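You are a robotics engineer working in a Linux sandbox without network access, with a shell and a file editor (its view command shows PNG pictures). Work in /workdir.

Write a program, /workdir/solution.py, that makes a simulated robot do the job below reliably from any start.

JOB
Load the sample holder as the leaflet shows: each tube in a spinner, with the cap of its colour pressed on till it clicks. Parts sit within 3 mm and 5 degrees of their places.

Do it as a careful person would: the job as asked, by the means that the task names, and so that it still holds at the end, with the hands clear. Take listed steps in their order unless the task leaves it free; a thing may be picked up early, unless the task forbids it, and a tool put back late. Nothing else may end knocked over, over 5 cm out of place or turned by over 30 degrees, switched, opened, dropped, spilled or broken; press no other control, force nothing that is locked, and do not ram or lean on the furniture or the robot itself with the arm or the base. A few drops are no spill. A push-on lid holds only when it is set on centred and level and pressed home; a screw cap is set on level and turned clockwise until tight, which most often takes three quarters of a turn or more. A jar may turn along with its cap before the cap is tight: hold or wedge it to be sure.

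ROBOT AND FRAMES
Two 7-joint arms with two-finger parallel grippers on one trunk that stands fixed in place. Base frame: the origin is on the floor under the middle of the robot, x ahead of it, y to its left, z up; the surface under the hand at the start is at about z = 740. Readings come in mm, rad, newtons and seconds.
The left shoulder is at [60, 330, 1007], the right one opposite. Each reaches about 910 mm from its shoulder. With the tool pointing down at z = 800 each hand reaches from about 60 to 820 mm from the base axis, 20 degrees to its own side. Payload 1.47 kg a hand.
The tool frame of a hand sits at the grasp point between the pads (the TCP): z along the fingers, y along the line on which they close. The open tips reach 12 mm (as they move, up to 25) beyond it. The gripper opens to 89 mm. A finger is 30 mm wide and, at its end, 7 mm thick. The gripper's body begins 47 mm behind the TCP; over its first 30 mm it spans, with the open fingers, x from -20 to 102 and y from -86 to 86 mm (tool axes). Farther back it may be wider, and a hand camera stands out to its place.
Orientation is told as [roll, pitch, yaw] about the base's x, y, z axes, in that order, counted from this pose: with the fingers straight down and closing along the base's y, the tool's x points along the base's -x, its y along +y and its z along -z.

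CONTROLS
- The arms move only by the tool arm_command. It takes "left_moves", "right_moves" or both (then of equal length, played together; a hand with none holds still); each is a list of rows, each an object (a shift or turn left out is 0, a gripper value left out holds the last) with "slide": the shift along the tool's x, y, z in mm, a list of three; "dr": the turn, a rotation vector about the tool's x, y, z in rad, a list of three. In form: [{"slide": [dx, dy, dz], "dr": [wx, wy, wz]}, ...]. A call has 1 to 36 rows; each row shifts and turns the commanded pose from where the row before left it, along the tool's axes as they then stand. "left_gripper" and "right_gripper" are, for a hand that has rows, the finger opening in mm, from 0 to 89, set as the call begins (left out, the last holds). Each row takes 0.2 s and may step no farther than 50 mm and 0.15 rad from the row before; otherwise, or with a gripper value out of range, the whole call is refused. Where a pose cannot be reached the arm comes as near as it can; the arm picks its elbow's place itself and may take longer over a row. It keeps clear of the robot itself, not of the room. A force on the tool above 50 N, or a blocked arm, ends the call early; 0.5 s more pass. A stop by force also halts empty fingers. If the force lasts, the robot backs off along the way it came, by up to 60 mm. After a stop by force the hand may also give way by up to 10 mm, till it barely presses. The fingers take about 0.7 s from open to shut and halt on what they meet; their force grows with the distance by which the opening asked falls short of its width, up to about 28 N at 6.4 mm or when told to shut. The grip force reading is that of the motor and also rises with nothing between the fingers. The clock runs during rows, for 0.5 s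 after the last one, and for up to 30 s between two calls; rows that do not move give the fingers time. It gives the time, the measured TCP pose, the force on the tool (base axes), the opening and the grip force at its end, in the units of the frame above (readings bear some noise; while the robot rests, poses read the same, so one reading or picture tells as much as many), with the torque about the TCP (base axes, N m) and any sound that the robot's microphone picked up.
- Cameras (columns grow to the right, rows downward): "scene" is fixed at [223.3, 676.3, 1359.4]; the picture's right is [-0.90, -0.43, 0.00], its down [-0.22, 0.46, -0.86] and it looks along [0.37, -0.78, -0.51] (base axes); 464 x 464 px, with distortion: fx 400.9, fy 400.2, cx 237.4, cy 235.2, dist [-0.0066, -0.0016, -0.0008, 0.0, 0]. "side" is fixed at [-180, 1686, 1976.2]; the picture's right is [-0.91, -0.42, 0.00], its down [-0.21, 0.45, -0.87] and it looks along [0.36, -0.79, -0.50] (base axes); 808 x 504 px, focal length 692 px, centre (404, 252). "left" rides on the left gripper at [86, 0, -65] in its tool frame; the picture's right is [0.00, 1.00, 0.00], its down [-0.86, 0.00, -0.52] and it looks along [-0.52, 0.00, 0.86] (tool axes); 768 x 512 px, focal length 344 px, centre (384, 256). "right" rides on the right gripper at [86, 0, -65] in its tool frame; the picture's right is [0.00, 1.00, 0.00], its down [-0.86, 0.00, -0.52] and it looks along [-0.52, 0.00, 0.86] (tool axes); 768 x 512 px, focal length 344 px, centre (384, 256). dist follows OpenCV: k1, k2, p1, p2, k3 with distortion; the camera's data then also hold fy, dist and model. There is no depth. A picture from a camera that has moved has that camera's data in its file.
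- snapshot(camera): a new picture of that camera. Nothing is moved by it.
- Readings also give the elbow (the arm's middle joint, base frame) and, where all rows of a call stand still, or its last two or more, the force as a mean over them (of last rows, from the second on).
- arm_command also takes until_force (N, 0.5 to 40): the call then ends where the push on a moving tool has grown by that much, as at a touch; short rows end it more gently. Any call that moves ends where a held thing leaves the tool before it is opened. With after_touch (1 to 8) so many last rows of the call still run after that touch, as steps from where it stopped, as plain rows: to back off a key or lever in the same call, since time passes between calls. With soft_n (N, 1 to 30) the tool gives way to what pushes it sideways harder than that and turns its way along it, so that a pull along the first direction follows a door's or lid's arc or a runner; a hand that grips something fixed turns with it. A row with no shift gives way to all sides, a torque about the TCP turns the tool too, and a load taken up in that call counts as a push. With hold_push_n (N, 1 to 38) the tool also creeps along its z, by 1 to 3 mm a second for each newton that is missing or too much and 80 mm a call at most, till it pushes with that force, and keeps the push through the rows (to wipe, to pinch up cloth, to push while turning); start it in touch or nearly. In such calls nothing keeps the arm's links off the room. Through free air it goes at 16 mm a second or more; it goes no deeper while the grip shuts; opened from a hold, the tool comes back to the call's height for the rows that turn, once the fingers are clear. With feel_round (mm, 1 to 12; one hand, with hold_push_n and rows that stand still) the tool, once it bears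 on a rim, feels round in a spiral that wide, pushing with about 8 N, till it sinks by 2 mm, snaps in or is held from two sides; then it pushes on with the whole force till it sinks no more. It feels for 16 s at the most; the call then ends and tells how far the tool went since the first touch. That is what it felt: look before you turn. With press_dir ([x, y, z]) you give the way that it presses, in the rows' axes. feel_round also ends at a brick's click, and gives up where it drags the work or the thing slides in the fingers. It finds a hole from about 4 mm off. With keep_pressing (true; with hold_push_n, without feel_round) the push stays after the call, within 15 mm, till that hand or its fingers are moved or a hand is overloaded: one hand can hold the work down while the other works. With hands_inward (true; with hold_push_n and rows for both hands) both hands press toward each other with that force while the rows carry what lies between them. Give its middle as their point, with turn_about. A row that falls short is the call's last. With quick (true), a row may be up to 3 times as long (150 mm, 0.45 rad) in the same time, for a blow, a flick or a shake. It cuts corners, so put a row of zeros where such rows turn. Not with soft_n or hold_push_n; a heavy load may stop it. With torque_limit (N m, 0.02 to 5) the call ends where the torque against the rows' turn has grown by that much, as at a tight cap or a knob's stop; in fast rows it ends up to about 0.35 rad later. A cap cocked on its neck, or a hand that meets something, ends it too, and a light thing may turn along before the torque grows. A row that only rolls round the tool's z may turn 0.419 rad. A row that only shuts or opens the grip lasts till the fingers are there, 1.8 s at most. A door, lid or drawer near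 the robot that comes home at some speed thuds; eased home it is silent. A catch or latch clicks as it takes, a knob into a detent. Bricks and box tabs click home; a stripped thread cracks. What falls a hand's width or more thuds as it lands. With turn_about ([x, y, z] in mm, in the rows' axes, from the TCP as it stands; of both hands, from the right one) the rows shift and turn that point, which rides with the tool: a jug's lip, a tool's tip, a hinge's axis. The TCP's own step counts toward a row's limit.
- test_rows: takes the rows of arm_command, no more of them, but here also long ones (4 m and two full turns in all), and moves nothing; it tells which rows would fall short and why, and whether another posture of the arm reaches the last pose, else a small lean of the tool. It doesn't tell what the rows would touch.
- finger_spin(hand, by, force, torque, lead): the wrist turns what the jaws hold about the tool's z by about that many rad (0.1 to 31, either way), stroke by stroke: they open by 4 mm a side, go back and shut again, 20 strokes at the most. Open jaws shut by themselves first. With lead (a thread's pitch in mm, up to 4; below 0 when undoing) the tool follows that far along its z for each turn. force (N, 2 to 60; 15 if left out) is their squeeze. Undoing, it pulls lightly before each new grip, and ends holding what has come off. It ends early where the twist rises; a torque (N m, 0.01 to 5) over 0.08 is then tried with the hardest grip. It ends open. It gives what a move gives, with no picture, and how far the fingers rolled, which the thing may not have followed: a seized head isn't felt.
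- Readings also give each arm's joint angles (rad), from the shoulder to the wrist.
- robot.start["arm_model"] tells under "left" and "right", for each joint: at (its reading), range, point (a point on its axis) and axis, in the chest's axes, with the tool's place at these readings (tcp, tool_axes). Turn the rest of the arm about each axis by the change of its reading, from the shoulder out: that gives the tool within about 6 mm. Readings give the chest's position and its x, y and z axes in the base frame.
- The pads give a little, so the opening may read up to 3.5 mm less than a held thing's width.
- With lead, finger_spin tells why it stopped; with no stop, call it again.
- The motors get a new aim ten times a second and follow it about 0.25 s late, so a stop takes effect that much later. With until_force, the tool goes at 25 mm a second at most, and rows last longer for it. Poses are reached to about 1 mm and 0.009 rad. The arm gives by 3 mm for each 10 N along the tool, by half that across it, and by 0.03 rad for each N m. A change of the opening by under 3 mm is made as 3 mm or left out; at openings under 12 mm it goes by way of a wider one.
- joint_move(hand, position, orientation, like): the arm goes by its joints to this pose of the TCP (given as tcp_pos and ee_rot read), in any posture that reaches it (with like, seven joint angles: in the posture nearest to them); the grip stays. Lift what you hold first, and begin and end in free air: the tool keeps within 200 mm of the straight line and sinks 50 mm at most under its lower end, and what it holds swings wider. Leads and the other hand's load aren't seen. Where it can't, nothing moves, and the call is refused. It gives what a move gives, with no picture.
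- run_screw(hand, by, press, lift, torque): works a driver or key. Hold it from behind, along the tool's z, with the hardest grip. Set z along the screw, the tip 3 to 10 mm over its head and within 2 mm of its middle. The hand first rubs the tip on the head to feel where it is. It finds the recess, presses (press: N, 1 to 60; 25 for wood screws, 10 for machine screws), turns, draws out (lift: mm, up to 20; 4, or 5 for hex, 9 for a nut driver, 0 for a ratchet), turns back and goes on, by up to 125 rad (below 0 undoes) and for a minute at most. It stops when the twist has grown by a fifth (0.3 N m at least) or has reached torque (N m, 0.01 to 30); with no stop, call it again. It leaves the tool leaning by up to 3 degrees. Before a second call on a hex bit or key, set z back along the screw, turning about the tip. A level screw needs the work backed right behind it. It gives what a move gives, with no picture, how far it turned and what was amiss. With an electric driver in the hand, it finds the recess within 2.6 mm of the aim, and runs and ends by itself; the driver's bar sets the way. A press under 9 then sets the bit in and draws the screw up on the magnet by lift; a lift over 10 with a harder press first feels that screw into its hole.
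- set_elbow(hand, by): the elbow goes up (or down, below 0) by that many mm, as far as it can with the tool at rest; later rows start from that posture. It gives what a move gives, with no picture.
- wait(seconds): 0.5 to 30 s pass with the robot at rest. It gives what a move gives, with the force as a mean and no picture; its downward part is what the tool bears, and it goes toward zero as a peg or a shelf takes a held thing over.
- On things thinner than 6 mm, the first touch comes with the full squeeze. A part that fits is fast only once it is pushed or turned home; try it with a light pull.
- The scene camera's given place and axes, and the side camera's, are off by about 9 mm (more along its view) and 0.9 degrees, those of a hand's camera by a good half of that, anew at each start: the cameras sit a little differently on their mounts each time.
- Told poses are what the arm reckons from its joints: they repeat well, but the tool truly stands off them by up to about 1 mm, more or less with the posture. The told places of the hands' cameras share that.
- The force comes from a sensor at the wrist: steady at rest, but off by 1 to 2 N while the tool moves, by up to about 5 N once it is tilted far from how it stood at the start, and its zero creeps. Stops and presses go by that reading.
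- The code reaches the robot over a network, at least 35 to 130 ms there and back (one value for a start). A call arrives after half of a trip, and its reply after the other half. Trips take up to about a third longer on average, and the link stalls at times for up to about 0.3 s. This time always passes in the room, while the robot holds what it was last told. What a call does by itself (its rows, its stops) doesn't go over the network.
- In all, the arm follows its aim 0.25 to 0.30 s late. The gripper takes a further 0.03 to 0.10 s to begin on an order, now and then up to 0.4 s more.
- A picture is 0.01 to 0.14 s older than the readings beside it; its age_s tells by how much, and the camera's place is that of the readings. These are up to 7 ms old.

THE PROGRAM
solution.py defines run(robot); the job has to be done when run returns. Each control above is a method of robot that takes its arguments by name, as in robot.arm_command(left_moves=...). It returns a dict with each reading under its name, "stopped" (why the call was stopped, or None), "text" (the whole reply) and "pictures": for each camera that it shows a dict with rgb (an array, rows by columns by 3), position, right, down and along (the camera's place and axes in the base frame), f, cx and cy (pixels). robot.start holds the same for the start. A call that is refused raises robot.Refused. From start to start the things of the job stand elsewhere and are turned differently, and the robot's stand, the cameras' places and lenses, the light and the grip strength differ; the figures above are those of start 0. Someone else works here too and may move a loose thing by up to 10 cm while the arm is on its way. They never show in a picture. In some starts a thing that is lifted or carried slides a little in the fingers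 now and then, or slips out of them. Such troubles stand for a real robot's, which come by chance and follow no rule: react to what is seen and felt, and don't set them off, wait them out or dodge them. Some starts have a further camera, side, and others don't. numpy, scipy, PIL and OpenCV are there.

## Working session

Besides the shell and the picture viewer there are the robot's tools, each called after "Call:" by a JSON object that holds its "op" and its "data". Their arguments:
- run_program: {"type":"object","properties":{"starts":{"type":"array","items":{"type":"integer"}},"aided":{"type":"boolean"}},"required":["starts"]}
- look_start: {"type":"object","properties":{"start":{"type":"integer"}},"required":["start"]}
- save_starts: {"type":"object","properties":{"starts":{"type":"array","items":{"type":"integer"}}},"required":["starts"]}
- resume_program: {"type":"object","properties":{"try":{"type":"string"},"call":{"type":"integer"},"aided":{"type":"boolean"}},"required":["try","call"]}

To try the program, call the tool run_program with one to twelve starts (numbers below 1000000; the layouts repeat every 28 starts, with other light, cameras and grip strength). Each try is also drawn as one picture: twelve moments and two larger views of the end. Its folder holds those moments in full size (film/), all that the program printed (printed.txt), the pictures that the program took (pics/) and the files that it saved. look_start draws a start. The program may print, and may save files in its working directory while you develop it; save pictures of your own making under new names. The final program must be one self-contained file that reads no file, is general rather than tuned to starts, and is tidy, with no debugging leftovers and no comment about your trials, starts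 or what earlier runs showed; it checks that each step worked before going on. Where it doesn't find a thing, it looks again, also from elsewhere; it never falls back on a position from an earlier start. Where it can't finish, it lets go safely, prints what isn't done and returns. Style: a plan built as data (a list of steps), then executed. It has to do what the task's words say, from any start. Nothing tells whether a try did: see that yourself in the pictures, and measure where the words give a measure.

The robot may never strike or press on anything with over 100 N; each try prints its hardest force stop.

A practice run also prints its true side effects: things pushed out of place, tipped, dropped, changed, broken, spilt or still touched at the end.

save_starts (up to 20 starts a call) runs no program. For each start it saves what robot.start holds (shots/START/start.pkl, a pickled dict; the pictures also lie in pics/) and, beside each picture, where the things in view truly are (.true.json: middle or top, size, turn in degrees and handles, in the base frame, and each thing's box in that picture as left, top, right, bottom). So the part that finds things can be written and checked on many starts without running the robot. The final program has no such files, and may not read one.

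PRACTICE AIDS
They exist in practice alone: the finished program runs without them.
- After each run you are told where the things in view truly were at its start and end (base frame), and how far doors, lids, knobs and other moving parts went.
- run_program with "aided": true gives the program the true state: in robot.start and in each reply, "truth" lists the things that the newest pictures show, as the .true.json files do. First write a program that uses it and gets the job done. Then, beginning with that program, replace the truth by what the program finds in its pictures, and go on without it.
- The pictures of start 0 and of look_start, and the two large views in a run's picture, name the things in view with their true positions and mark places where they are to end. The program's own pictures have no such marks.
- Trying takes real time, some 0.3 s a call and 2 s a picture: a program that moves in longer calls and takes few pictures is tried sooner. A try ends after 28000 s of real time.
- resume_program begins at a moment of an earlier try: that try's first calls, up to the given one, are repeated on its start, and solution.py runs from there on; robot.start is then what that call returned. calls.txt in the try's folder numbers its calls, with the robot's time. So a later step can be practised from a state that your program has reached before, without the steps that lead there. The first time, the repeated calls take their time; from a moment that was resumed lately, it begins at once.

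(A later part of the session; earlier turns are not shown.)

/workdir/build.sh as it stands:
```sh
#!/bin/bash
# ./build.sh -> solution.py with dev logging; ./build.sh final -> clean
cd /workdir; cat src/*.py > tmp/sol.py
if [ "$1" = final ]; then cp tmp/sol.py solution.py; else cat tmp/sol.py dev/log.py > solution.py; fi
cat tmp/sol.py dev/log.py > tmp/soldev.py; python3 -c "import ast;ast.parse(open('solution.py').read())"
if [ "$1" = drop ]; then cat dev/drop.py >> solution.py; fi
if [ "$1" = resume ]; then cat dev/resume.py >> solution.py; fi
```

```bash
cd /workdir && cat src/60_job.py
```

```text
# The job

# Poses of the left hand from which the table is surveyed: x, y, height over the table, yaw, pitch.
VIEWS = ((430, 200, 300, 10, 0), (510, 70, 270, 0, -5), (570, 30, 290, 90, 0), (500, 200, 300, 180, 30),
         (640, 250, 300, 180, 32), (660, 50, 300, 180, 38), (580, 170, 290, 270, 0), (450, 220, 310, 150, 10))
# Those from which it sees under the holder's top, with x and y counted from the holder.
LOW_VIEWS = ((-230, 130, 230, -25, -30), (-250, 30, 230, -5, -35), (-220, -70, 230, 10, -30))
FULL_GAP = 88.8
EASY, AWKWARD = 2.5, 7.0        # costs of a carry
TOUCH = 4.0                     # newtons
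PRESSES = (16, 24, 32)
# Where an opening is felt for: ahead of the aim and across the jaws.
PROBES = ((0, 0), (-2, 0), (2, 0), (-1, 1.8), (-1, -1.8), (-4, 0), (1, 1.8), (1, -1.8), (4, 0), (-3, 1.8), (-3, -1.8))


class Job:
    """The actions of which the plan is made, and what they share."""

    def __init__(self, robot):
        self.planner = Planner(robot.start)
        self.arms = {hand: Arm(robot, hand, self.planner) for hand in HANDS}
        self.scene = None
        self.nearest_wall = robot.start["right_elbow"][1] - 120
        self.scene_holds = False    # nothing unexpected has happened since the last survey
        self.untouched = False      # no part has been handled since the last survey
        self.cleared = set()        # the kinds that would hem in no part of this scene
        self.pressed = set()        # the slots whose caps have been pressed home
        self.doubted = []           # the places at which a part has been missed
        self.surveys = 0

    # Looking

    def tour(self, arm):
        """Pictures of the table from all sides; each tour stands a little elsewhere."""
        side, kinematics, pictures = side_of(arm.hand), self.planner.kinematics[arm.hand], []
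        offset = (0, -25, 15)[self.surveys % 3] * np.array([1, -1, 0])
        arm.set_gap(FULL_GAP)
        for x, y, height, yaw, pitch in VIEWS:
            pos, rot = np.array([x, side * y, TABLE_HEIGHT + height]) + offset, tool_axes(side * yaw, pitch)
            arm.swing(pos, rot, kinematics.tucked(pos, rot))
            pictures.append(arm.look())
        parked = self.planner.parked[arm.hand]
        arm.swing(parked.pos, parked.rot, parked.posture)
        return pictures

    def low_tour(self, arm):
        """Pictures from those of the low views that are clear of what the scene holds."""
        scene, solids, pictures = self.scene, self.scene.solids(), []
        for *offset, yaw, pitch in LOW_VIEWS:
            pose = (scene.holder.origin + [offset], tool_axes([yaw], pitch), np.zeros((1, 3)))
            cost = self.planner.hand_cost(*pose, FULL_GAP, solids)
            for _, stop in self.planner.stops(arm.hand, FULL_GAP, *pose, cost, scene, solids):
                arm.travel(stop, scene)
                pictures.append(arm.look())
        self.park()
        return pictures

    def first_scene(self, pictures):
        """Calibrates both cameras and finds what does not move: the table, the holder and the wall."""
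        mounts, holder = calibrate(pictures, TABLE_HEIGHT)
        for hand, arm in self.arms.items():
            own = [picture for picture in pictures if picture.hand == hand]
            arm.mount, arm.gains = mounts[hand], colour_gains(own)
            for picture in own:
                picture.correct(arm.mount, arm.gains)
        if abs(holder.origin[2] - TABLE_HEIGHT) < 2:
            holder.origin[2] = TABLE_HEIGHT
        table = holder.origin[2]
        return Scene(table, holder, wall=find_wall(pictures, table) or self.nearest_wall)

    def survey(self):
        """Looks over the table with both hands and builds the scene anew from the pictures."""
        self.park(but=None if self.scene else "right")
        pictures = self.tour(self.arms["right"]) + self.tour(self.arms["left"])
        self.surveys += 1
        scene = self.scene = self.scene or self.first_scene(pictures)
        scene.board = find_plate(pictures, scene.table, BOARD_HALF) or scene.board
        scene.rack = find_plate(pictures, scene.table, RACK_HALF) or scene.rack
        if not scene.order:
            scene.leaflet = find_leaflet(pictures, scene.table)
            scene.order = scene.leaflet and read_leaflet(pictures, scene.leaflet)
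            if not scene.order:
                raise Setback("the leaflet could not be read")
        read_parts(scene, pictures)
        if len(scene.loaded) + len(scene.loose) < len(KINDS) * len(SLOTS):
            read_parts(scene, pictures + self.low_tour(self.arms["left"]))
        self.scene_holds = self.untouched = True
        self.cleared.clear()

    def park(self, but=None):
        """Draws the hands back to where they are out of each other's way."""
        for hand, arm in self.arms.items():
            parked = self.planner.parked[hand]
            if hand != but and self.scene:
                arm.travel(parked, self.scene)
            elif hand != but:
                arm.swing(parked.pos, parked.rot, parked.posture)

    # Taking and leaving a part

    def doubt(self, part):
        """Calls for a new survey. A part that this finds at the same place again is only hidden from the hand."""
        if all(np.linalg.norm(part.middle - place) > 5 for place in self.doubted):
            self.doubted.append(part.middle)
            raise Setback(f"the {part} is not seen where it was")

    def take(self, part, carry):
        """Checks from above that the part is still there, and grips it."""
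        arm, scene, pick = self.arms[carry.hand], self.scene, carry.pick
        self.park(but=carry.hand)
        arm.set_gap(carry.width + Planner.PLAY)
        arm.travel(pick, scene)
        picture = arm.look()
        seen, match = settle(part, [picture], scene.solids(without=[part]))
        if match < 0.2 or np.hypot(*(seen.middle - part.middle)[:2]) > 5:
            self.doubt(part)
            seen = part
        for other in scene.loose:
            is_near = np.linalg.norm(other.middle - part.middle) < 170
            if is_near and has_gone(other, picture, scene.solids(without=[other])):
                self.doubt(other)
        self.untouched = False
        goal = pick.pos + (seen.middle - part.middle) * [1, 1, 0]
        arm.move(goal + pick.lift - arm.pos)
        arm.way_out, arm.origin = goal + pick.lift, carry
        self.planner.tried.append(pick)
        if arm.feel(goal - arm.pos, TOUCH):
            if np.linalg.norm(goal - arm.pos) > 4:
                raise Setback(f"the fingers met something on the way to the {part}")
            arm.move(1.5 * UP)
        arm.set_gap(0)
        if abs(arm.gap - carry.width + 0.5) > 2.5:
            raise Setback(f"the fingers shut to {arm.gap:.0f} mm, not on the {part}")
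        scene.loose.remove(part)
        seen, _ = gripped_part(seen, arm.look(), scene.solids())
        arm.held, arm.origin = aligned(seen, arm.pos, arm.rot), replace(carry, place=pick, result=seen)
        return arm

    @staticmethod
    def regard(arm):
        """Looks at the held part, which may have slid on the way. Returns the picture."""
        picture = arm.look()
        part, _ = held_part(arm.carried, picture)
        arm.held = aligned(part, arm.pos, arm.rot)
        return picture

    def set_down(self, arm, carry):
        """Leaves the held part as the carry's result."""
        arm.travel(carry.place, self.scene)
        arm.way_out, goal = arm.pos, carry.result
        if goal.kind == "tube" and goal.tilt < 20:
            self.regard(arm)
            self.present(arm, goal.at(SOCKET_DEPTH))
            if not self.enter(arm, goal.at(SOCKET_DEPTH)):
                raise Setback(f"the {goal} did not go back into its socket")
        way = goal.middle - arm.carried.middle
        if not arm.feel(way - 15 * unit(way), TOUCH):
            arm.feel(15 * unit(way), TOUCH, step=1.5)
        result = arm.carried
        if np.linalg.norm(result.middle - goal.middle) > 18:
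            raise Setback(f"something is in the way of setting the {goal} down")
        arm.let_go(carry.width + Planner.PLAY)
        return result

    def stage(self, part, carry):
        """Moves a part to the free table and sees how it came to rest."""
        arm = self.take(part, carry)
        arm.back_out()
        expected = self.set_down(arm, carry).at_rest(self.scene.table)
        picture, screens = arm.look(), self.scene.solids()
        seen, match = settle(expected, [picture], screens, reach=8)
        if match < 0.6:
            raise Setback(f"the {part} is not seen as it was set down")
        standing_cap = part.kind == "cap" and abs(seen.axis[2]) > 0.7
        self.scene.loose.append(right_way_up(seen, [picture], screens) if standing_cap else seen)

    def push_out(self, push):
        """Pushes a part along with the shut fingers; it then has to be found anew."""
        arm, start = self.arms[push.hand], push.start
        self.park(but=push.hand)
        arm.set_gap(0)
        arm.travel(start, self.scene)
        self.scene_holds = False
        arm.way_out, arm.origin = arm.pos, None
        if not arm.feel(start.pos - arm.pos, TOUCH):
            arm.feel(push.shift, TOUCH, step=2.5)
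            arm.move(start.pos - arm.pos)
        arm.back_out()

    # Putting a part into its slot

    def aim(self, arm, slot):
        """The middle of the opening that takes the held part in this slot, as the hand's camera sees it."""
        scene, kind = self.scene, arm.held.kind
        picture = self.regard(arm)
        if kind == "spinner":
            return ring_middle(picture, scene.holder, slot, scene.solids() + arm.carried.solids())
        below = KINDS[KINDS.index(kind) - 1]
        screens = scene.solids(without=[scene.loaded[below, slot]]) + arm.carried.solids()
        base, _ = fit_part(scene.home(below, slot), [picture], [1.5, 1.5, 0.1, 0.4, 0.4, 0.4], screens, reach=3)
        return base.at(base.length)

    @staticmethod
    def present(arm, mouth):
        """Brings the held part upright to just over the opening."""
        rotvec = np.cross(arm.carried.axis, UP)
        if np.linalg.norm(rotvec) > 0.008:
            arm.move(mouth + 12 * UP - arm.carried.moved(0, turn(rotvec), arm.pos).foot, rotvec)
        arm.steer(mouth + 4 * UP)

    @staticmethod
    def enter(arm, mouth):
        """Lowers the held part into the opening; where it meets the rim, it tries again a little aside."""
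        ahead, across = unit(np.cross(arm.rot[:, 1], UP)), arm.rot[:, 1]
        for along, aside in PROBES:
            if along or aside:
                arm.move(5 * UP)
                arm.steer(mouth + 4 * UP + along * ahead + aside * across)
            touched = arm.feel((mouth[2] - 9 - arm.carried.foot[2]) * UP, TOUCH, step=1.5)
            if touched and arm.held.kind == "spinner":
                arm.search_hole(8)
            if arm.carried.foot[2] < mouth[2] - 5:
                return True
        return False

    def sink(self, arm, home):
        """Lowers a spinner or tube that has entered until it rests."""
        def height():
            return arm.carried.foot[2] - home.foot[2]

        touched = height() > 6 and arm.feel((5 - height()) * UP, TOUCH + 1)
        if not touched:
            arm.feel((-5 - height()) * UP, TOUCH, step=1.5)
        if height() > 3:
            arm.search_hole(8)
        if home.kind == "tube" and height() > 30:
            raise Setback(f"the {home} does not go down into its spinner")

    def click(self, arm):
        """Presses down, harder each time. Returns whether the cap snapped, or else bore the hardest press."""
        snaps, borne = arm.snaps, False
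        for force in PRESSES:
            borne = arm.feel(-(1.5 * force + 8) * UP, force, step=1.5)
            if arm.snaps > snaps:
                return True
        return borne

    def seat(self, arm, slot, snaps):
        """Takes the held part the rest of its way, centres it over the slot, lets go and looks at it."""
        scene, part = self.scene, arm.held
        home = scene.home(part.kind, slot)
        if part.kind != "cap":
            self.sink(arm, home)
        elif arm.snaps > snaps or slot in self.pressed or self.click(arm):
            self.pressed.add(slot)
        if part.kind != "spinner":
            arm.steer(arm.carried.foot + (home.at(home.length) - arm.carried.at(home.length)) * [1, 1, 0] + 0.5 * UP)
        arm.way_out = arm.pos + Planner.HOVER * UP
        arm.let_go(2 * part.radius + Planner.PLAY)
        arm.set_gap(50)
        seated = seated_part(scene, part.kind, slot, [arm.look()])
        if not seated or np.linalg.norm(seated.middle - home.middle) > 4.5:
            raise Setback(f"the {part} is not seen at its place in slot {slot + 1}")
        scene.loaded[part.kind, slot] = home

    def insert(self, part, slot, carry):
        """Brings a loose part to its slot and seats it."""
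        self.pressed.discard(slot)
        arm = self.take(part, carry)
        arm.back_out()
        arm.travel(carry.place, self.scene)
        arm.way_out, snaps = arm.pos, arm.snaps
        mouth = self.aim(arm, slot)
        self.present(arm, mouth)
        if not self.enter(arm, mouth):
            raise Setback(f"the {part} did not go into slot {slot + 1}")
        self.seat(arm, slot, snaps)

    def reseat(self, slot):
        """Grips the topmost part in the slot once more, to press it home and set it straight."""
        scene = self.scene
        stack = [scene.loaded[kind, slot] for kind in KINDS if (kind, slot) in scene.loaded]
        part = stack[-1]
        carry = self.planner.regrip(part, scene, scene.solids(without=stack))
        if not carry:
            raise Setback(f"the {part} in slot {slot + 1} cannot be reached")
        scene.loose.append(scene.loaded.pop((part.kind, slot)))
        arm = self.take(part, carry)
        try:
            self.seat(arm, slot, arm.snaps)
        finally:
            arm.held = None

    def is_home(self, kind, slot):
        part = self.scene and self.scene.loaded.get((kind, slot))
        return bool(part and np.linalg.norm(part.middle - self.scene.home(kind, slot).middle) < 2.4 and part.tilt < 4
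                    and (kind != "cap" or slot in self.pressed))

    # The actions and goals of the steps

    def load(self, kind):
        """Loads the part of this kind that is easiest to get at; where there is none, makes one so."""
        scene, options = self.scene, []
        for slot in SLOTS:
            if (kind, slot) in scene.loaded and not self.is_home(kind, slot):
                return self.reseat(slot)
        parts = sorted((part for part in scene.loose if part.kind == kind), key=lambda part: part.foot[0])
        for part in parts:
            slot = scene.slot_for(part)
            if carry := self.planner.loading(part, scene.home(kind, slot), scene, scene.solids(without=[part])):
                options.append((carry.cost, part, slot, carry))
                if carry.cost < EASY:
                    break
        if options:
            return self.insert(*min(options, key=lambda option: option[0])[1:])
        if self.make_room(parts, np.inf):
            return None
        if push := next(filter(None, (self.planner.pushing(part, scene) for part in parts)), None):
            return self.push_out(push)
        raise Setback(f"no {kind} that the hands can reach is in view")

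    def make_room(self, parts, limit):
        """Moves one of these parts to the free table, or first one that stands in its way. Returns whether it did."""
        def easiest(candidates, most):
            carries = [(part, self.planner.staging(part, self.scene)) for part in candidates]
            return min(((part, carry) for part, carry in carries if carry and carry.cost < most),
                       key=lambda entry: entry[1].cost, default=None)

        choice = easiest(parts, limit)
        if not choice or choice[1].cost > AWKWARD:
            neighbours = [other for other in self.scene.loose if other.kind != "tube" and other not in parts
                          and any(np.hypot(*(other.middle - part.middle)[:2]) < 70 for part in parts)]
            choice = easiest(neighbours, AWKWARD) or choice
        if choice:
            self.stage(*choice)
        return bool(choice)

    def is_hemmed_in(self, part):
        """Whether the part will be hard to load once the holder is as full as it will then be."""
        scene, slot = self.scene, self.scene.slot_for(part)
        homes = [scene.home(kind, other) for kind in KINDS[:KINDS.index(part.kind) + 1] for other in SLOTS
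                 if (kind, other) != (part.kind, slot)]
        solids = scene.fixtures() + [solid for home in homes for solid in home.solids()]
        carry = self.planner.loading(part, scene.home(part.kind, slot), scene, solids)
        return not carry or carry.cost > AWKWARD

    def bring_out(self, kind):
        """Before parts of this kind fill the holder, moves one part that they would make hard to reach."""
        later = ("spinner", "cap") if kind == "spinner" else ("cap",)
        hemmed = [part for part in self.scene.loose if part.kind in later and self.is_hemmed_in(part)]
        if not self.make_room(hemmed, 2 * AWKWARD if kind == "spinner" else np.inf):
            self.cleared.add(kind)

    def is_parked(self):
        return all(np.linalg.norm(arm.pos - self.planner.parked[hand].pos) < 30 for hand, arm in self.arms.items())

    def hands_are_free(self):
        return all(not arm.held and arm.way_out is None for arm in self.arms.values())

    def free_hands(self):
        """Backs out from between the things and puts back what is held, or else down where it is."""
        for arm in self.arms.values():
            if not arm.held and arm.way_out is not None and arm.origin:
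                arm.set_gap(arm.origin.width + Planner.PLAY)
            arm.back_out()
            if arm.held and arm.origin.result:
                origin, arm.origin = arm.origin, replace(arm.origin, result=None)
                self.set_down(arm, origin)
            elif arm.held:
                arm.way_out = arm.pos
                for _ in range(4):
                    if arm.feel(-100 * UP, TOUCH):
                        break
                arm.let_go(arm.origin.width + Planner.PLAY)


# The plan

@dataclass(frozen=True)
class Step:
    """The action is repeated, up to tries times, for as long as the goal is not met."""

    title: str
    action: Callable
    goal: Callable
    tries: int


def build_plan(job):
    """The steps in their order. A setback undoes the goals of the first ones, which are then taken up again."""
    def has_loaded(kind, count):
        return sum(job.is_home(kind, slot) for slot in SLOTS) >= count

    plan = [Step("free the hands", job.free_hands, job.hands_are_free, 30),
            Step("find the holder, the leaflet and the parts", job.survey, lambda: job.scene_holds, 25)]
    for kind in KINDS:
        if kind != "cap":
            plan.append(Step(f"bring out what the {kind}s would hem in", partial(job.bring_out, kind),
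                             partial(job.cleared.__contains__, kind), 45))
        for count in range(1, len(SLOTS) + 1):
            plan.append(Step(f"load {kind} {count} of {len(SLOTS)}", partial(job.load, kind),
                             partial(has_loaded, kind, count), 14))
    return plan + [Step("check the loaded holder", job.survey, lambda: job.untouched, 4)]


def execute(plan, job):
    """Works at the first step whose goal is not met, until there is none or it has used up its tries."""
    tries = Counter()
    while (step := next((step for step in plan if not step.goal()), None)) and tries[step] < step.tries:
        tries[step] += 1
        try:
            step.action()
        except Setback as setback:
            print(f"{step.title}: {setback}")
            job.scene_holds = False


def run(robot):
    job = Job(robot)
    plan = build_plan(job)
    execute(plan, job)
    execute([plan[0], Step("draw the hands back", job.park, job.is_parked, 3)], job)
    undone = [step.title for step in plan if not step.goal()]
    print("not done: " + "; ".join(undone) if undone else "done: the holder is loaded")
```

```bash
cd /workdir && cat dev/drop.py && tail -c 300 solution.py
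```

```text
# practice only: lets each spinner and cap fall once, at the end of the lift or on the way
import random
_DROPS = Counter()
_back_out, _swing, _take = Arm.back_out, Arm.swing, Job.take
def _take2(job, part, carry):
    arm = _take(job, part, carry)
    key = part.kind if part.kind == 'spinner' else str(part)
    arm.doom = None
    if part.kind != 'tube' and part.foot[2] < 800 and _DROPS[key] < (4 if part.kind == 'spinner' else 1):
        if part.kind == 'cap' or not any(np.linalg.norm(part.middle - p) < 25 for p in _FELL) and any(np.linalg.norm(part.middle - p) < 25 for p in _FIRST):
            _DROPS[key] += 1; _FELL.append(part.middle)
            arm.doom = 'lift' if random.Random(int(part.middle[0]) + _N[0]).random() < 0.6 else 'way'
    return arm
_FELL = []; _FIRST = []
def _fall(arm):
    part, arm.doom = arm.carried, None
    _p('DROP', part, part.middle.round())
    arm.held = None
    arm.set_gap(arm.gap + 6)
    raise Setback(f"the {part} was let fall")
def _back_out2(arm):
    _back_out(arm)
    if arm.held and getattr(arm, 'doom', None) == 'lift': _fall(arm)
def _swing2(arm, pos, rot, posture):
    if arm.held and getattr(arm, 'doom', None) == 'way':
        mid = arm.posture + 0.5 * (posture - arm.posture)
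        (p,), (r,), _, _ = arm.planner.kinematics[arm.hand].forward(mid)
        _swing(arm, p, r, mid); _fall(arm)
    _swing(arm, pos, rot, posture)
_read = read_parts
def read_parts(scene, pictures):
    _read(scene, pictures)
    if not _FIRST: _FIRST.extend(p.middle for p in scene.loose)
Job.take, Arm.back_out, Arm.swing = _take2, _back_out2, _swing2
_plan = build_plan
def build_plan(job):
    return [replace(s, tries=s.tries + 6) for s in _plan(job)]
_load = Job.load; _MISS = [0]
def _load2(job, kind):
    try: _load(job, kind); _MISS[0] = 0
    except Setback as e:
        _MISS[0] += 'can reach' in str(e)
        if _MISS[0] >= 3: raise RuntimeError('gave up: ' + str(e))
        raise
Job.load = _load2
 tries=s.tries + 6) for s in _plan(job)]
_load = Job.load; _MISS = [0]
def _load2(job, kind):
    try: _load(job, kind); _MISS[0] = 0
    except Setback as e:
        _MISS[0] += 'can reach' in str(e)
        if _MISS[0] >= 3: raise RuntimeError('gave up: ' + str(e))
        raise
Job.load = _load2
```

Call:
{"op": "run_program", "data": {"starts": [21,0,6,12,25]}}

```text
start 21: the program ran to its end; ended at 2032 s after 1263 calls; force stops 0; side effects: none; picture: runs/034_start21/film.png
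truly, at the start (base frame, mm): spinner middle [533.0, -107.0, 767.0], turned 52.0 degrees; spinner middle [562.0, 0.0, 767.0], turned -94.0 degrees; spinner middle [445.0, -365.0, 767.0], turned -58.0 degrees; spinner middle [538.0, -180.0, 767.0], turned 83.0 degrees; red sample tube middle [617.0, 140.0, 841.0], turned -76.0 degrees; yellow sample tube middle [516.0, 115.0, 841.0], turned -76.0 degrees; blue sample tube middle [668.0, 152.0, 841.0], turned -76.0 degrees; green sample tube middle [567.0, 127.0, 841.0], turned -76.0 degrees; red cap middle [622.0, -216.0, 747.0], turned 29.0 degrees; yellow cap middle [695.0, -136.0, 747.0], turned 155.0 degrees; blue cap middle [717.0, -406.0, 747.0], turned -156.0 degrees; green cap middle [500.0, -185.0, 747.0], turned 147.0 degrees; spinner board middle [567.0, -292.0, 757.0], turned -90.0 degrees; tube holder middle [592.0, 133.0, 766.0], turned -76.0 degrees
truly, at the end (base frame, mm): spinner middle [645.0, -34.0, 816.0], turned 73.0 degrees; spinner middle [645.0, -138.0, 816.0], turned -98.0 degrees; spinner middle [645.0, 19.0, 816.0], turned 32.0 degrees; spinner middle [645.0, -86.0, 816.0], turned -130.0 degrees; red sample tube middle [645.0, 19.0, 841.0], turned -91.0 degrees; yellow sample tube middle [645.0, -34.0, 841.0], turned -92.0 degrees; blue sample tube middle [646.0, -85.0, 841.0], turned -106.0 degrees; green sample tube middle [645.0, -138.0, 841.0], turned -106.0 degrees; red cap middle [645.0, 19.0, 927.0], turned -130.0 degrees; yellow cap middle [645.0, -34.0, 927.0], turned 163.0 degrees; blue cap middle [645.0, -86.0, 927.0], turned -123.0 degrees; green cap middle [645.0, -138.0, 926.0], turned 117.0 degrees; thumb nut middle [540.0, 410.0, 767.0], turned -90.0 degrees; thumb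 nut middle [540.0, 470.0, 767.0], turned -90.0 degrees; spinner board middle [567.0, -292.0, 757.0], turned -90.0 degrees; thumb nut middle [605.0, 410.0, 767.0], turned -90.0 degrees
63 bring out what the spinners would hem in: the fingers shut to 0 mm, not on the yellow cap
135 bring out what the spinners would hem in: the red cap was let fall
250 load spinner 1 of 4: the spinner was let fall
350 load spinner 2 of 4: the spinner was let fall
446 load spinner 3 of 4: the spinner was let fall
563 load spinner 4 of 4: the spinner was let fall
788 load cap 1 of 4: the red cap slipped out of the fingers
927 load cap 2 of 4: the green cap was let fall
1024 load cap 3 of 4: the blue cap was let fall
1121 load cap 4 of 4: the yellow cap was let fall
1263 done: the holder is loaded
calls 1263 cpu 334

start 0: the program ran to its end; ended at 1486 s after 841 calls; force stops 0; side effects: nmr spinner3 on the floor; picture: runs/034_start0/film.png
truly, at the start (base frame, mm): spinner middle [741.0, -19.0, 767.0], turned -36.0 degrees; spinner middle [579.0, 125.0, 767.0], turned 139.0 degrees; spinner middle [512.0, -102.0, 767.0], turned 97.0 degrees; spinner middle [576.0, -90.0, 767.0], turned -39.0 degrees; red sample tube middle [733.0, 240.0, 841.0], turned -102.0 degrees; yellow sample tube middle [632.0, 261.0, 841.0], turned -102.0 degrees; blue sample tube middle [784.0, 229.0, 841.0], turned -102.0 degrees; green sample tube middle [683.0, 250.0, 841.0], turned -102.0 degrees; red cap middle [607.0, -288.0, 747.0], turned 38.0 degrees; yellow cap middle [457.0, -243.0, 747.0], turned 101.0 degrees; blue cap middle [740.0, -121.0, 747.0], turned -135.0 degrees; green cap middle [740.0, -175.0, 747.0], turned -164.0 degrees; spinner board middle [611.0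, -194.0, 757.0], turned -89.0 degrees; tube holder middle [708.0, 245.0, 766.0], turned -102.0 degrees
truly, at the end (base frame, mm): spinner middle [645.0, 14.0, 816.0], turned 157.0 degrees; spinner middle [645.0, 66.0, 816.0], turned 53.0 degrees; spinner middle [645.0, 119.0, 816.0], turned -4.0 degrees; spinner middle [951.0, -149.0, 13.0], turned 156.0 degrees; red sample tube middle [733.0, 240.0, 841.0], turned -102.0 degrees; yellow sample tube middle [632.0, 261.0, 841.0], turned -102.0 degrees; blue sample tube middle [784.0, 229.0, 841.0], turned -102.0 degrees; green sample tube middle [683.0, 250.0, 841.0], turned -102.0 degrees; red cap middle [607.0, -288.0, 747.0], turned 38.0 degrees; yellow cap middle [457.0, -243.0, 747.0], turned 101.0 degrees; blue cap middle [740.0, -121.0, 747.0], turned -135.0 degrees; green cap middle [446.0, 78.0, 747.0], turned 152.0 degrees; thumb nut middle [540.0, 510.0, 767.0], turned -90.0 degrees; thumb nut middle [540.0, 570.0, 767.0], turned -90.0 degrees
66 bring out what the spinners would hem in: the green cap was let fall
177 load spinner 1 of 4: the spinner was let fall
253 bring out what the spinners would hem in: the spinner is not seen as it was set down
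369 load spinner 2 of 4: the spinner was let fall
453 load spinner 2 of 4: the spinner was let fall
586 load spinner 3 of 4: the spinner was let fall
705 load spinner 4 of 4: no spinner that the hands can reach is in view
774 load spinner 4 of 4: no spinner that the hands can reach is in view
ing handling of the above exception, another exception occurred:

Traceback (most recent call last):
  File "solution.py", line 1968, in run
    try: _run(_Rec(robot))
         ~~~~^^^^^^^^^^^^^
  File "solution.py", line 1906, in run
    execute(plan, job)
    ~~~~~~~^^^^^^^^^^^
  File "solution.py", line 1897, in execute
    step.action()
    ~~~~~~~~~~~^^
  File "solution.py", line 2019, in _load2
    if _MISS[0] >= 3: raise RuntimeError('gave up: ' + str(e))
                      ^^^^^^^^^^^^^^^^^^^^^^^^^^^^^^^^^^^^^^^^
RuntimeError: gave up: no spinner that the hands can reach is in view

calls 841 cpu 384

start 6: the program ran to its end; ended at 1369 s after 776 calls; force stops 0; side effects: none; picture: runs/034_start6/film.png
truly, at the start (base frame, mm): spinner middle [551.0, -23.0, 767.0], turned -76.0 degrees; spinner middle [601.0, -298.0, 767.0], turned 124.0 degrees; spinner middle [752.0, 69.0, 767.0], turned -19.0 degrees; spinner middle [509.0, -282.0, 767.0], turned -63.0 degrees; red sample tube middle [594.0, 246.0, 841.0], turned -72.0 degrees; yellow sample tube middle [495.0, 214.0, 841.0], turned -72.0 degrees; blue sample tube middle [643.0, 262.0, 841.0], turned -72.0 degrees; green sample tube middle [544.0, 230.0, 841.0], turned -72.0 degrees; red cap middle [738.0, -248.0, 747.0], turned 168.0 degrees; yellow cap middle [697.0, -80.0, 747.0], turned -75.0 degrees; blue cap middle [452.0, -79.0, 747.0], turned 122.0 degrees; green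 cap middle [440.0, -210.0, 747.0], turned 92.0 degrees; spinner board middle [615.0, -180.0, 757.0], turned -90.0 degrees; tube holder middle [569.0, 238.0, 766.0], turned -72.0 degrees
truly, at the end (base frame, mm): spinner middle [645.0, 66.0, 816.0], turned -16.0 degrees; spinner middle [645.0, 14.0, 816.0], turned -153.0 degrees; spinner middle [663.0, -13.0, 764.0], turned -34.0 degrees; spinner middle [645.0, 119.0, 816.0], turned 39.0 degrees; red sample tube middle [594.0, 246.0, 841.0], turned -72.0 degrees; yellow sample tube middle [495.0, 214.0, 841.0], turned -72.0 degrees; blue sample tube middle [643.0, 262.0, 841.0], turned -72.0 degrees; green sample tube middle [544.0, 230.0, 841.0], turned -72.0 degrees; red cap middle [738.0, -248.0, 747.0], turned 168.0 degrees; yellow cap middle [490.0, 69.0, 747.0], turned 179.0 degrees; blue cap middle [452.0, -79.0, 747.0], turned 122.0 degrees; green cap middle [440.0, -210.0, 747.0], turned 92.0 degrees; thumb nut middle [540.0, 510.0, 767.0], turned -90.0 degrees; tube holder middle [569.0, 238.0, 766.0], turned -72.0 degrees; thumb nut middle [540.0, 570.0, 767.0], turned -90.0 degrees
66 load spinner 1 of 4: the spinner was let fall
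182 load spinner 2 of 4: the spinner was let fall
280 load spinner 3 of 4: the spinner was let fall
419 load spinner 4 of 4: the spinner was let fall
490 bring out what the spinners would hem in: the yellow cap was let fall
655 load spinner 4 of 4: no spinner that the hands can reach is in view
722 load spinner 4 of 4: no spinner that the hands can reach is in view
ing handling of the above exception, another exception occurred:

Traceback (most recent call last):
  File "solution.py", line 1968, in run
    try: _run(_Rec(robot))
         ~~~~^^^^^^^^^^^^^
  File "solution.py", line 1906, in run
    execute(plan, job)
    ~~~~~~~^^^^^^^^^^^
  File "solution.py", line 1897, in execute
    step.action()
    ~~~~~~~~~~~^^
  File "solution.py", line 2019, in _load2
    if _MISS[0] >= 3: raise RuntimeError('gave up: ' + str(e))
                      ^^^^^^^^^^^^^^^^^^^^^^^^^^^^^^^^^^^^^^^^
RuntimeError: gave up: no spinner that the hands can reach is in view

calls 776 cpu 310

start 12: the program ran to its end; ended at 2708 s after 1596 calls; force stops 0; side effects: none; picture: runs/034_start12/film.png
truly, at the start (base frame, mm): spinner middle [441.0, -200.0, 767.0], turned 81.0 degrees; spinner middle [733.0, 44.0, 767.0], turned -123.0 degrees; spinner middle [674.0, -171.0, 779.0], turned -111.0 degrees; spinner middle [573.0, 57.0, 767.0], turned -162.0 degrees; red sample tube middle [778.0, 205.0, 841.0], turned -106.0 degrees; yellow sample tube middle [678.0, 234.0, 841.0], turned -106.0 degrees; blue sample tube middle [828.0, 191.0, 841.0], turned -106.0 degrees; green sample tube middle [728.0, 220.0, 841.0], turned -106.0 degrees; red cap middle [585.0, -329.0, 747.0], turned 144.0 degrees; yellow cap middle [492.0, -50.0, 747.0], turned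 169.0 degrees; blue cap middle [644.0, -257.0, 759.0], turned 102.0 degrees; green cap middle [490.0, -296.0, 747.0], turned -42.0 degrees; spinner board middle [632.0, -234.0, 757.0], turned -70.0 degrees
truly, at the end (base frame, mm): spinner middle [644.0, 68.0, 816.0], turned 150.0 degrees; spinner middle [645.0, -88.0, 816.0], turned 14.0 degrees; spinner middle [645.0, -36.0, 816.0], turned -94.0 degrees; spinner middle [645.0, 17.0, 816.0], turned -120.0 degrees; red sample tube middle [645.0, 68.0, 841.0], turned -120.0 degrees; yellow sample tube middle [645.0, 17.0, 841.0], turned -122.0 degrees; blue sample tube middle [644.0, -36.0, 841.0], turned -152.0 degrees; green sample tube middle [644.0, -88.0, 841.0], turned -136.0 degrees; red cap middle [645.0, 66.0, 927.0], turned 177.0 degrees; yellow cap middle [645.0, 16.0, 927.0], turned 47.0 degrees; blue cap middle [644.0, -36.0, 926.0], turned -126.0 degrees; green cap middle [643.0, -87.0, 927.0], turned 3.0 degrees; thumb nut middle [540.0, 460.0, 767.0], turned -90.0 degrees; thumb nut middle [540.0, 520.0, 767.0], turned -90.0 degrees; thumb nut middle [605.0, 460.0, 767.0], turned -90.0 degrees
67 load spinner 1 of 4: the spinner was let fall
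267 load spinner 2 of 4: the spinner was let fall
386 load spinner 3 of 4: the spinner was let fall
484 load spinner 4 of 4: the spinner was let fall
883 load cap 1 of 4: the yellow cap was let fall
999 load cap 2 of 4: the green cap was let fall
1183 load cap 3 of 4: the blue cap was let fall
1324 load cap 4 of 4: the red cap was let fall
1393 bring out what the spinners would hem in: the red cap slipped out of the fingers
1596 done: the holder is loaded
calls 1596 cpu 401

start 25: the program ran to its end; ended at 1885 s after 1149 calls; force stops 0; side effects: none; picture: runs/034_start25/film.png
truly, at the start (base frame, mm): spinner middle [425.0, -210.0, 767.0], turned -22.0 degrees; spinner middle [483.0, 8.0, 767.0], turned 48.0 degrees; spinner middle [671.0, -302.0, 767.0], turned -19.0 degrees; spinner middle [531.0, -245.0, 767.0], turned -27.0 degrees; red sample tube middle [726.0, 291.0, 841.0], turned -59.0 degrees; yellow sample tube middle [637.0, 237.0, 841.0], turned -59.0 degrees; blue sample tube middle [771.0, 317.0, 841.0], turned -59.0 degrees; green sample tube middle [681.0, 264.0, 841.0], turned -59.0 degrees; red cap middle [662.0, -240.0, 747.0], turned -94.0 degrees; yellow cap middle [719.0, -86.0, 747.0], turned 149.0 degrees; blue cap middle [745.0, 9.0, 747.0], turned 69.0 degrees; green cap middle [525.0, -162.0, 759.0], turned 160.0 degrees; thumb nut middle [540.0, 570.0, 767.0], turned -90.0 degrees; thumb nut middle [540.0, 510.0, 767.0], turned -90.0 degrees; thumb nut middle [605.0, 570.0, 767.0], turned -90.0 degrees; thumb nut middle [605.0, 510.0, 767.0], turned -90.0 degrees
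truly, at the end (base frame, mm): spinner middle [644.0, -38.0, 816.0], turned 0.0 degrees; spinner middle [645.0, 66.0, 816.0], turned 24.0 degrees; spinner middle [646.0, 118.0, 816.0], turned -30.0 degrees; spinner middle [645.0, 14.0, 816.0], turned -168.0 degrees; red sample tube middle [645.0, 118.0, 841.0], turned -73.0 degrees; yellow sample tube middle [645.0, 66.0, 841.0], turned -75.0 degrees; blue sample tube middle [645.0, 14.0, 841.0], turned -90.0 degrees; green sample tube middle [644.0, -38.0, 841.0], turned -89.0 degrees; red cap middle [645.0, 118.0, 927.0], turned 11.0 degrees; yellow cap middle [645.0, 66.0, 926.0], turned 153.0 degrees; blue cap middle [645.0, 13.0, 927.0], turned 44.0 degrees; green cap middle [645.0, -38.0, 927.0], turned 103.0 degrees; thumb nut middle [540.0, 510.0, 767.0], turned -90.0 degrees; spinner board middle [551.0, -172.0, 757.0], turned -95.0 degrees; thumb nut middle [540.0, 570.0, 767.0], turned -90.0 degrees
66 bring out what the spinners would hem in: the spinner was let fall
158 bring out what the spinners would hem in: the red cap was let fall
298 load spinner 2 of 4: the spinner was let fall
367 load spinner 2 of 4: the spinner was let fall
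462 load spinner 3 of 4: the spinner was let fall
755 load cap 2 of 4: the yellow cap was let fall
827 load cap 2 of 4: the blue cap was let fall
898 load cap 2 of 4: the green cap was let fall
1149 done: the holder is loaded
calls 1149 cpu 309
```

```bash
cd /workdir; sed -n 1,110p runs/034_start21/log.txt | cut -c1-220
```

```text
  53 SURVEY loaded  loose ['rt617,140', 'yt516,115', 'bt667,153', 'gt566,128', 'ts446,-364', 'ts533,-106', 'ts562,1', 'ts538,-179', 'rc623,-215t180', 'yc695,-135', 'bc718,-405', 'gc500,-184']
  53 STAGE to [430. -75. 748.] t0
  53 TAKE yellow cap [ 695. -135.  748.] t0 r 2.3 w15 y-180 p0 -> y-165 p0
  60   settle [-0.13 -0.47  0.04] m0.96 
  62   feel 59 4.0N False pos [ 704.2 -135.6  768.2] F [ 0.3  0.2 -0.1] gap 22.9
  63 PRINT bring out what the spinners would hem in: the fingers shut to 0 mm, not on the yellow cap
 121 SURVEY loaded  loose ['rt617,140', 'yt516,115', 'bt667,153', 'gt566,128', 'ts446,-364', 'ts533,-106', 'ts538,-179', 'ts562,1', 'rc623,-215t179', 'yc718,-47', 'bc718,-404', 'gc500,-184']
 121 STAGE to [430. -75. 758.] t111
 121 TAKE red cap [ 623. -215.  748.] t179 r 5.1 w15 y90 p-25 -> y105 p45
 128   settle [-0.05  0.33  0.01] m0.86 
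 130   feel 60 4.0N False pos [ 623.5 -219.7  771.5] F [ 1.  -0.2 -0.2] gap 22.9
 133   grip [0.28 0.76 0.02] t179.3 m0.67 
 134 DROP red cap [ 624. -213.  809.]
 135 PRINT bring out what the spinners would hem in: the red cap was let fall
 191 SURVEY loaded  loose ['rt617,140', 'yt516,115', 'bt667,153', 'gt566,128', 'ts538,-179', 'ts533,-106', 'ts562,1', 'ts446,-364', 'rc623,-214t180', 'yc718,-47', 'bc718,-404', 'gc500,-184']
 191 STAGE to [430. -75. 757.] t110
 191 TAKE red cap [ 623. -214.  748.] t180 r 5.1 w15 y-90 p35 -> y-75 p-35
 197   settle [ 0.35 -0.8   0.02] m0.93 
 199   feel 59 4.0N False pos [ 623.8 -219.3  771.6] F [ 1.6 -0.5 -0.1] gap 22.4
 202   grip [0.11 0.21 0.  ] t179.8 m0.64 
 207   feel 45 4.0N False foot z -143.7 F [-0.5  0.1 -0.2] gap 14.3
 208   feel 15 4.0N False foot z -158.8 F [-0.4  0.1 -0.1] gap 14.3
 212   settle [-5.15  8.02  0.02] m0.98 
 212 STAGE to [400.  75. 750.] t20
 212 TAKE red cap [425. -67. 748.] t90 l 2.4 w15 y106 p-15 -> y61 p55
 219   settle [-1.29  1.2   0.01] m0.98 
 221   feel 60 4.0N False pos [426.1 -77.5 768.1] F [ 0.4 -0.2 -0.1] gap 22.9
 224   grip [-0.64  0.01  0.01] t89.9 m0.76 
 230   feel 46 4.0N False foot z -161.2 F [-0.7  0.7 -0.9] gap 14.8
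 231   feel 15 4.0N False foot z -176.2 F [-0.7  0.9 -1.2] gap 14.8
 235   settle [2.43 1.23 0.  ] m0.99 
 235 TAKE spinner [ 446. -364.  768.] t0 r 0.6 w25 y165 p-15 -> y105 p-15
 242   settle [-0.45  0.11  0.06] m0.92 
 244   feel 59 4.0N False pos [ 448.3 -364.8  799.6] F [ 0.6 -0.2 -0.6] gap 32.5
 247   grip [0.54 0.32 0.07] t0.1 m0.89 
 249 DROP spinner [ 445. -364.  844.]
 250 PRINT load spinner 1 of 4: the spinner was let fall
 305 SURVEY loaded  loose ['rt617,140', 'yt516,115', 'bt667,153', 'gt566,128', 'ts446,-364', 'ts533,-106', 'ts538,-179', 'ts562,1', 'rc402,75', 'yc718,-47', 'bc718,-404', 'gc500,-184']
 305 TAKE spinner [ 446. -364.  768.] t0 r 0.6 w25 y-135 p-15 -> y-30 p-15
 311   settle [-0.65 -0.7   0.08] m0.92 
 313   feel 60 4.0N False pos [ 445.9 -363.6  798.5] F [ 0.3  0.  -0.3] gap 33.3
 316   grip [0.31 0.59 0.07] t0.1 m0.86 
 322   held [0.29 0.12 0.29] dt0.1 t0.5 m0.75 
 322   aim 0 [ 1.03 -0.44  0.  ]
 328   feel 11 4.0N False foot z 15.9 F [-0.6  1.8  0.7] gap 24.4
 329   feel 11 5.0N True foot z 6.2 F [ 0.   1.7 -0.8] gap 24.4
 330    ! arm_command None stopped in row 15 (right hand): it sank and bears again, or is held from two sides; the commanded pose is now the measured one
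 330   search foot z 1.1 F [ 0.9  1.5 -0.7] gap 24.4
 335   seated [-0.12 -0.31  1.42] t0.1 
 335 TAKE spinner [ 533. -106.  768.] t0 l 0.3 w25 y-15 p-15 -> y-0 p-15
 342   settle [-1.21  0.02  0.03] m0.95 
 344   feel 60 4.0N False pos [ 529.9 -105.3  799.3] F [ 0.6 -0.2 -0.5] gap 33.3
 347   grip [-0.89 -0.21 -0.03] t0.2 m0.84 
 349 DROP spinner [ 531. -104.  842.]
 350 PRINT load spinner 2 of 4: the spinner was let fall
 405 SURVEY loaded s0:0.6 loose ['rt617,140', 'yt516,115', 'bt667,153', 'gt566,128', 'ts533,-105', 'ts538,-179', 'ts562,1', 'rc403,75', 'yc718,-47', 'bc718,-404', 'gc500,-184']
 405 TAKE spinner [ 533. -105.  768.] t0 l 0.3 w25 y-75 p-15 -> y-60 p-15
 412   settle [-1.01  0.57 -0.  ] m0.96 
 414   feel 60 4.0N False pos [ 531.2 -101.8  799.2] F [ 0.2  0.2 -0.1] gap 32.8
 417   grip [-0.38  0.42  0.  ] t0.1 m0.84 
 422   held [ 0.1   0.19 -0.14] dt0.1 t0.2 m0.82 
 422   aim 1 [-0.66 -0.13  0.  ]
 426   feel 13 4.0N False foot z 15.9 F [ 0.1  0.8 -0.3] gap 24.4
 427   feel 11 5.0N False foot z 5.0 F [-0.2  2.1 -0.8] gap 24.4
 428   feel 10 4.0N True foot z 0.5 F [ 0.2  0.5 -0.3] gap 24.4
 433   seated [-0.69 -0.17  0.85] t0.8 
 433 TAKE spinner [ 538. -179.  768.] t0 l 0.3 w25 y-75 p-15 -> y-60 p-15
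 438   settle [-1.05  0.55  0.  ] m0.95 
 440   feel 60 4.0N False pos [ 536.3 -176.6  799.6] F [ 0.1 -0.1 -0.3] gap 33.3
 443   grip [-0.72  0.29 -0.03] t0.1 m0.93 
 445 DROP spinner [ 537. -177.  843.]
 446 PRINT load spinner 3 of 4: the spinner was let fall
 502 SURVEY loaded s0:0.8 s1:0.6 loose ['rt617,140', 'yt516,115', 'bt667,153', 'gt566,128', 'ts562,1', 'ts441,-171t89', 'rc402,75', 'yc718,-47', 'bc718,-404', 'gc501,-184']
 502 STAGE to [445. -45. 768.] t1
 502 TAKE spinner [ 441. -171.  753.] t89 r 2.0 w25 y84 p-35 -> y-36 p55
 508   settle [ 0.26 -0.23  0.07] m0.96 
 510   feel 60 4.0N False pos [ 439.1 -190.2  774.9] F [ 1.5 -0.3  0.1] gap 33.3
 513   grip [ 0.02 -0.69 -0.24] t89.5 m0.83 
 517   feel 45 4.0N False foot z -33.8 F [ 1.6  0.4 -0.3] gap 24.4
 518   feel 15 4.0N False foot z -48.0 F [1.7 0.3 1.5] gap 24.4
 522   settle [-1.21  1.32 -0.01] m0.74 
 522 TAKE spinner [444. -43. 767.] t1 r 0.4 w25 y-135 p-15 -> y-90 p-15
 529   settle [ 0.25 -0.57  0.11] m0.92 
 531   feel 60 4.0N False pos [446.2 -41.9 798.8] F [ 0.2 -0.1 -0.1] gap 33.5
 534   grip [ 0.34 -0.07  0.09] t0.1 m0.84 
 539   held [ 0.13  0.11 -0.04] dt0.1 t0.6 m0.85 
 539   aim 2 [ 0.2  -0.42  0.  ]
 542   feel 13 4.0N False foot z 15.4 F [ 0.1  0.2 -0.2] gap 24.7
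 543   feel 10 5.0N False foot z 4.6 F [ 0.3  0.3 -0.5] gap 24.7
 544   feel 10 4.0N True foot z 0.4 F [-0.2 -0.2  0.3] gap 24.7
 549   seated [-0.27  0.29  1.63] t0.7 
 549 TAKE spinner [562.   1. 768.] t0 r 0.4 w25 y-15 p-15 -> y-30 p-15
 555   settle [ 0.67 -0.04  0.06] m0.92 
 557   feel 61 4.0N False pos [559.3   1.1 798.4] F [ 0.2 -0.2  0.1] gap 32.5
 560   grip [-0.18 -0.23  0.05] t0.2 m0.89 
 562 DROP spinner [564.   1. 844.]
 563    ! arm_command thud None
 563 PRINT load spinner 4 of 4: the spinner was let fall
 618 SURVEY loaded s0:0.8 s1:0.6 s2:0.8 loose ['rt617,140', 'yt516,115', 'bt667,153', 'gt566,128', 'ts564,0', 'rc402,75', 'yc718,-47', 'bc718,-404', 'gc500,-184']
 618 TAKE spinner [564.   0. 768.] t0 r 0.4 w25 y-135 p0 -> y-150 p0
 624   settle [0.57 0.05 0.02] m0.91 
 626   feel 60 4.0N False pos [564.2   0.3 796.3] F [ 0.1  0.1 -0.1] gap 33.3
 629   grip [-0.21  0.2  -0.01] t0.0 m0.79 
 635   held [ 0.08  0.01 -0.08] dt0.0 t0.1 m0.76 
 635   aim 3 [ 0.1  -0.36  0.  ]
 640   feel 13 4.0N False foot z 16.2 F [ 0.7  0.1 -0.1] gap 24.7
 641   feel 11 5.0N False foot z 4.9 F [ 0.2  0.  -0.1] gap 24.7
 642   feel 10 4.0N True foot z 0.4 F [0.2 0.  0.2] gap 24.7
 647   seated [ 0.32 -0.12  1.49] t1.0 
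 647 TAKE yellow tube [516. 115. 841.] t0 r 0.3 w10 y75 p-15 -> y60 p-15
```

View /workdir/runs/034_start21/film.png

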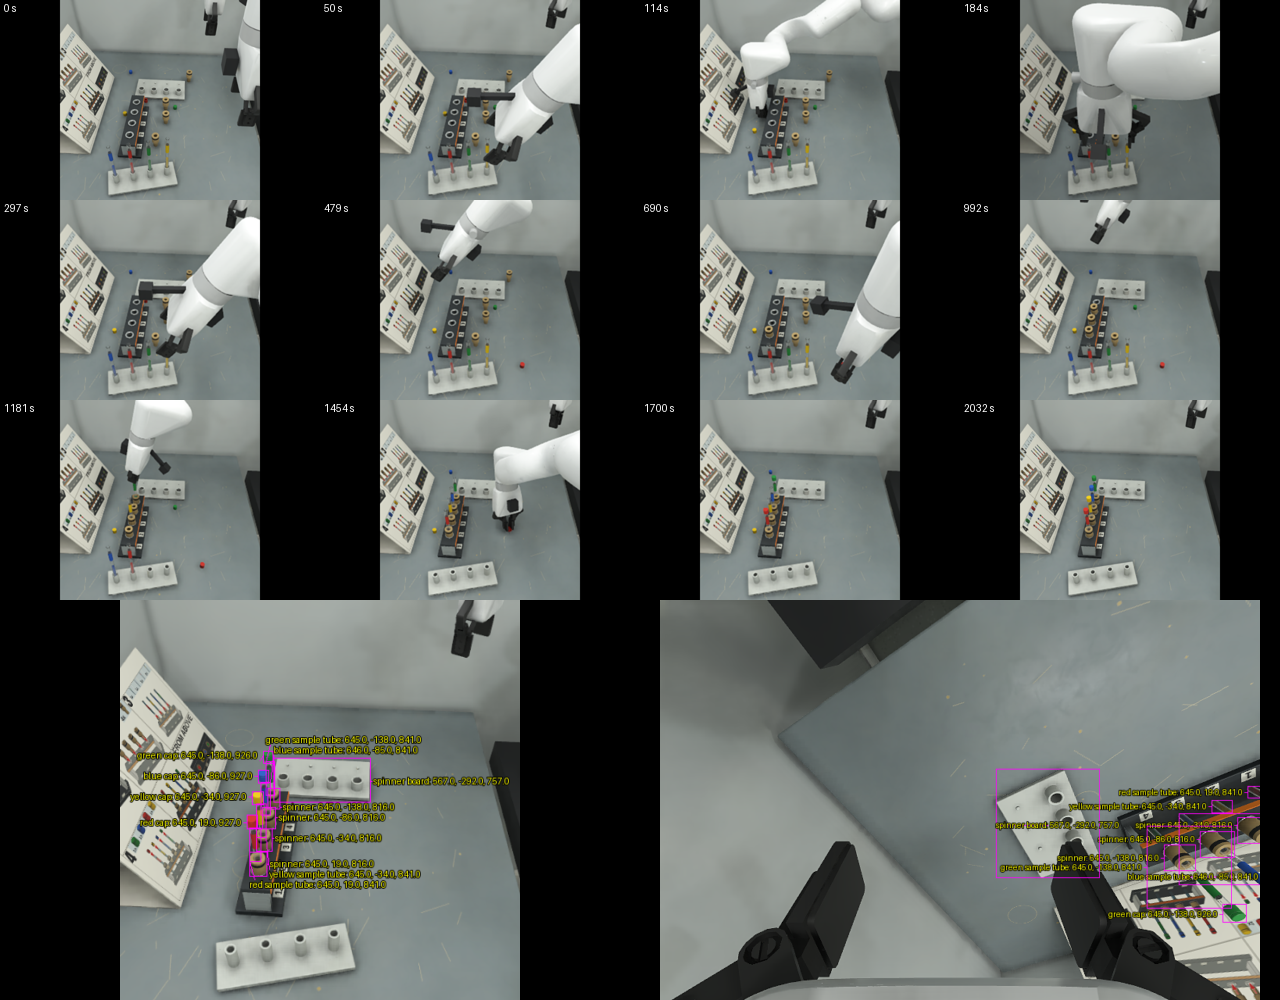

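```bash
cd /workdir && cp -r src tmp/src_034 && ./build.sh final && python3 dev/lint.py; awk 'length>120' solution.py | wc -l; grep -n -i -E "open\(|pickle|truth|_p\(|debug|start [0-9]|TODO|np\.load|imread|imwrite" solution.py; wc solution.py; md5sum solution.py
```

```text
unused run 1903
unused local outcomes _hand
nodoc ['run', '__init__', '__init__', '__init__', '__init__', '__init__', 'outcomes']
0
 1909 11799 96886 solution.py
4cd9b7002f0233117743c0d9dd199088  solution.py
```

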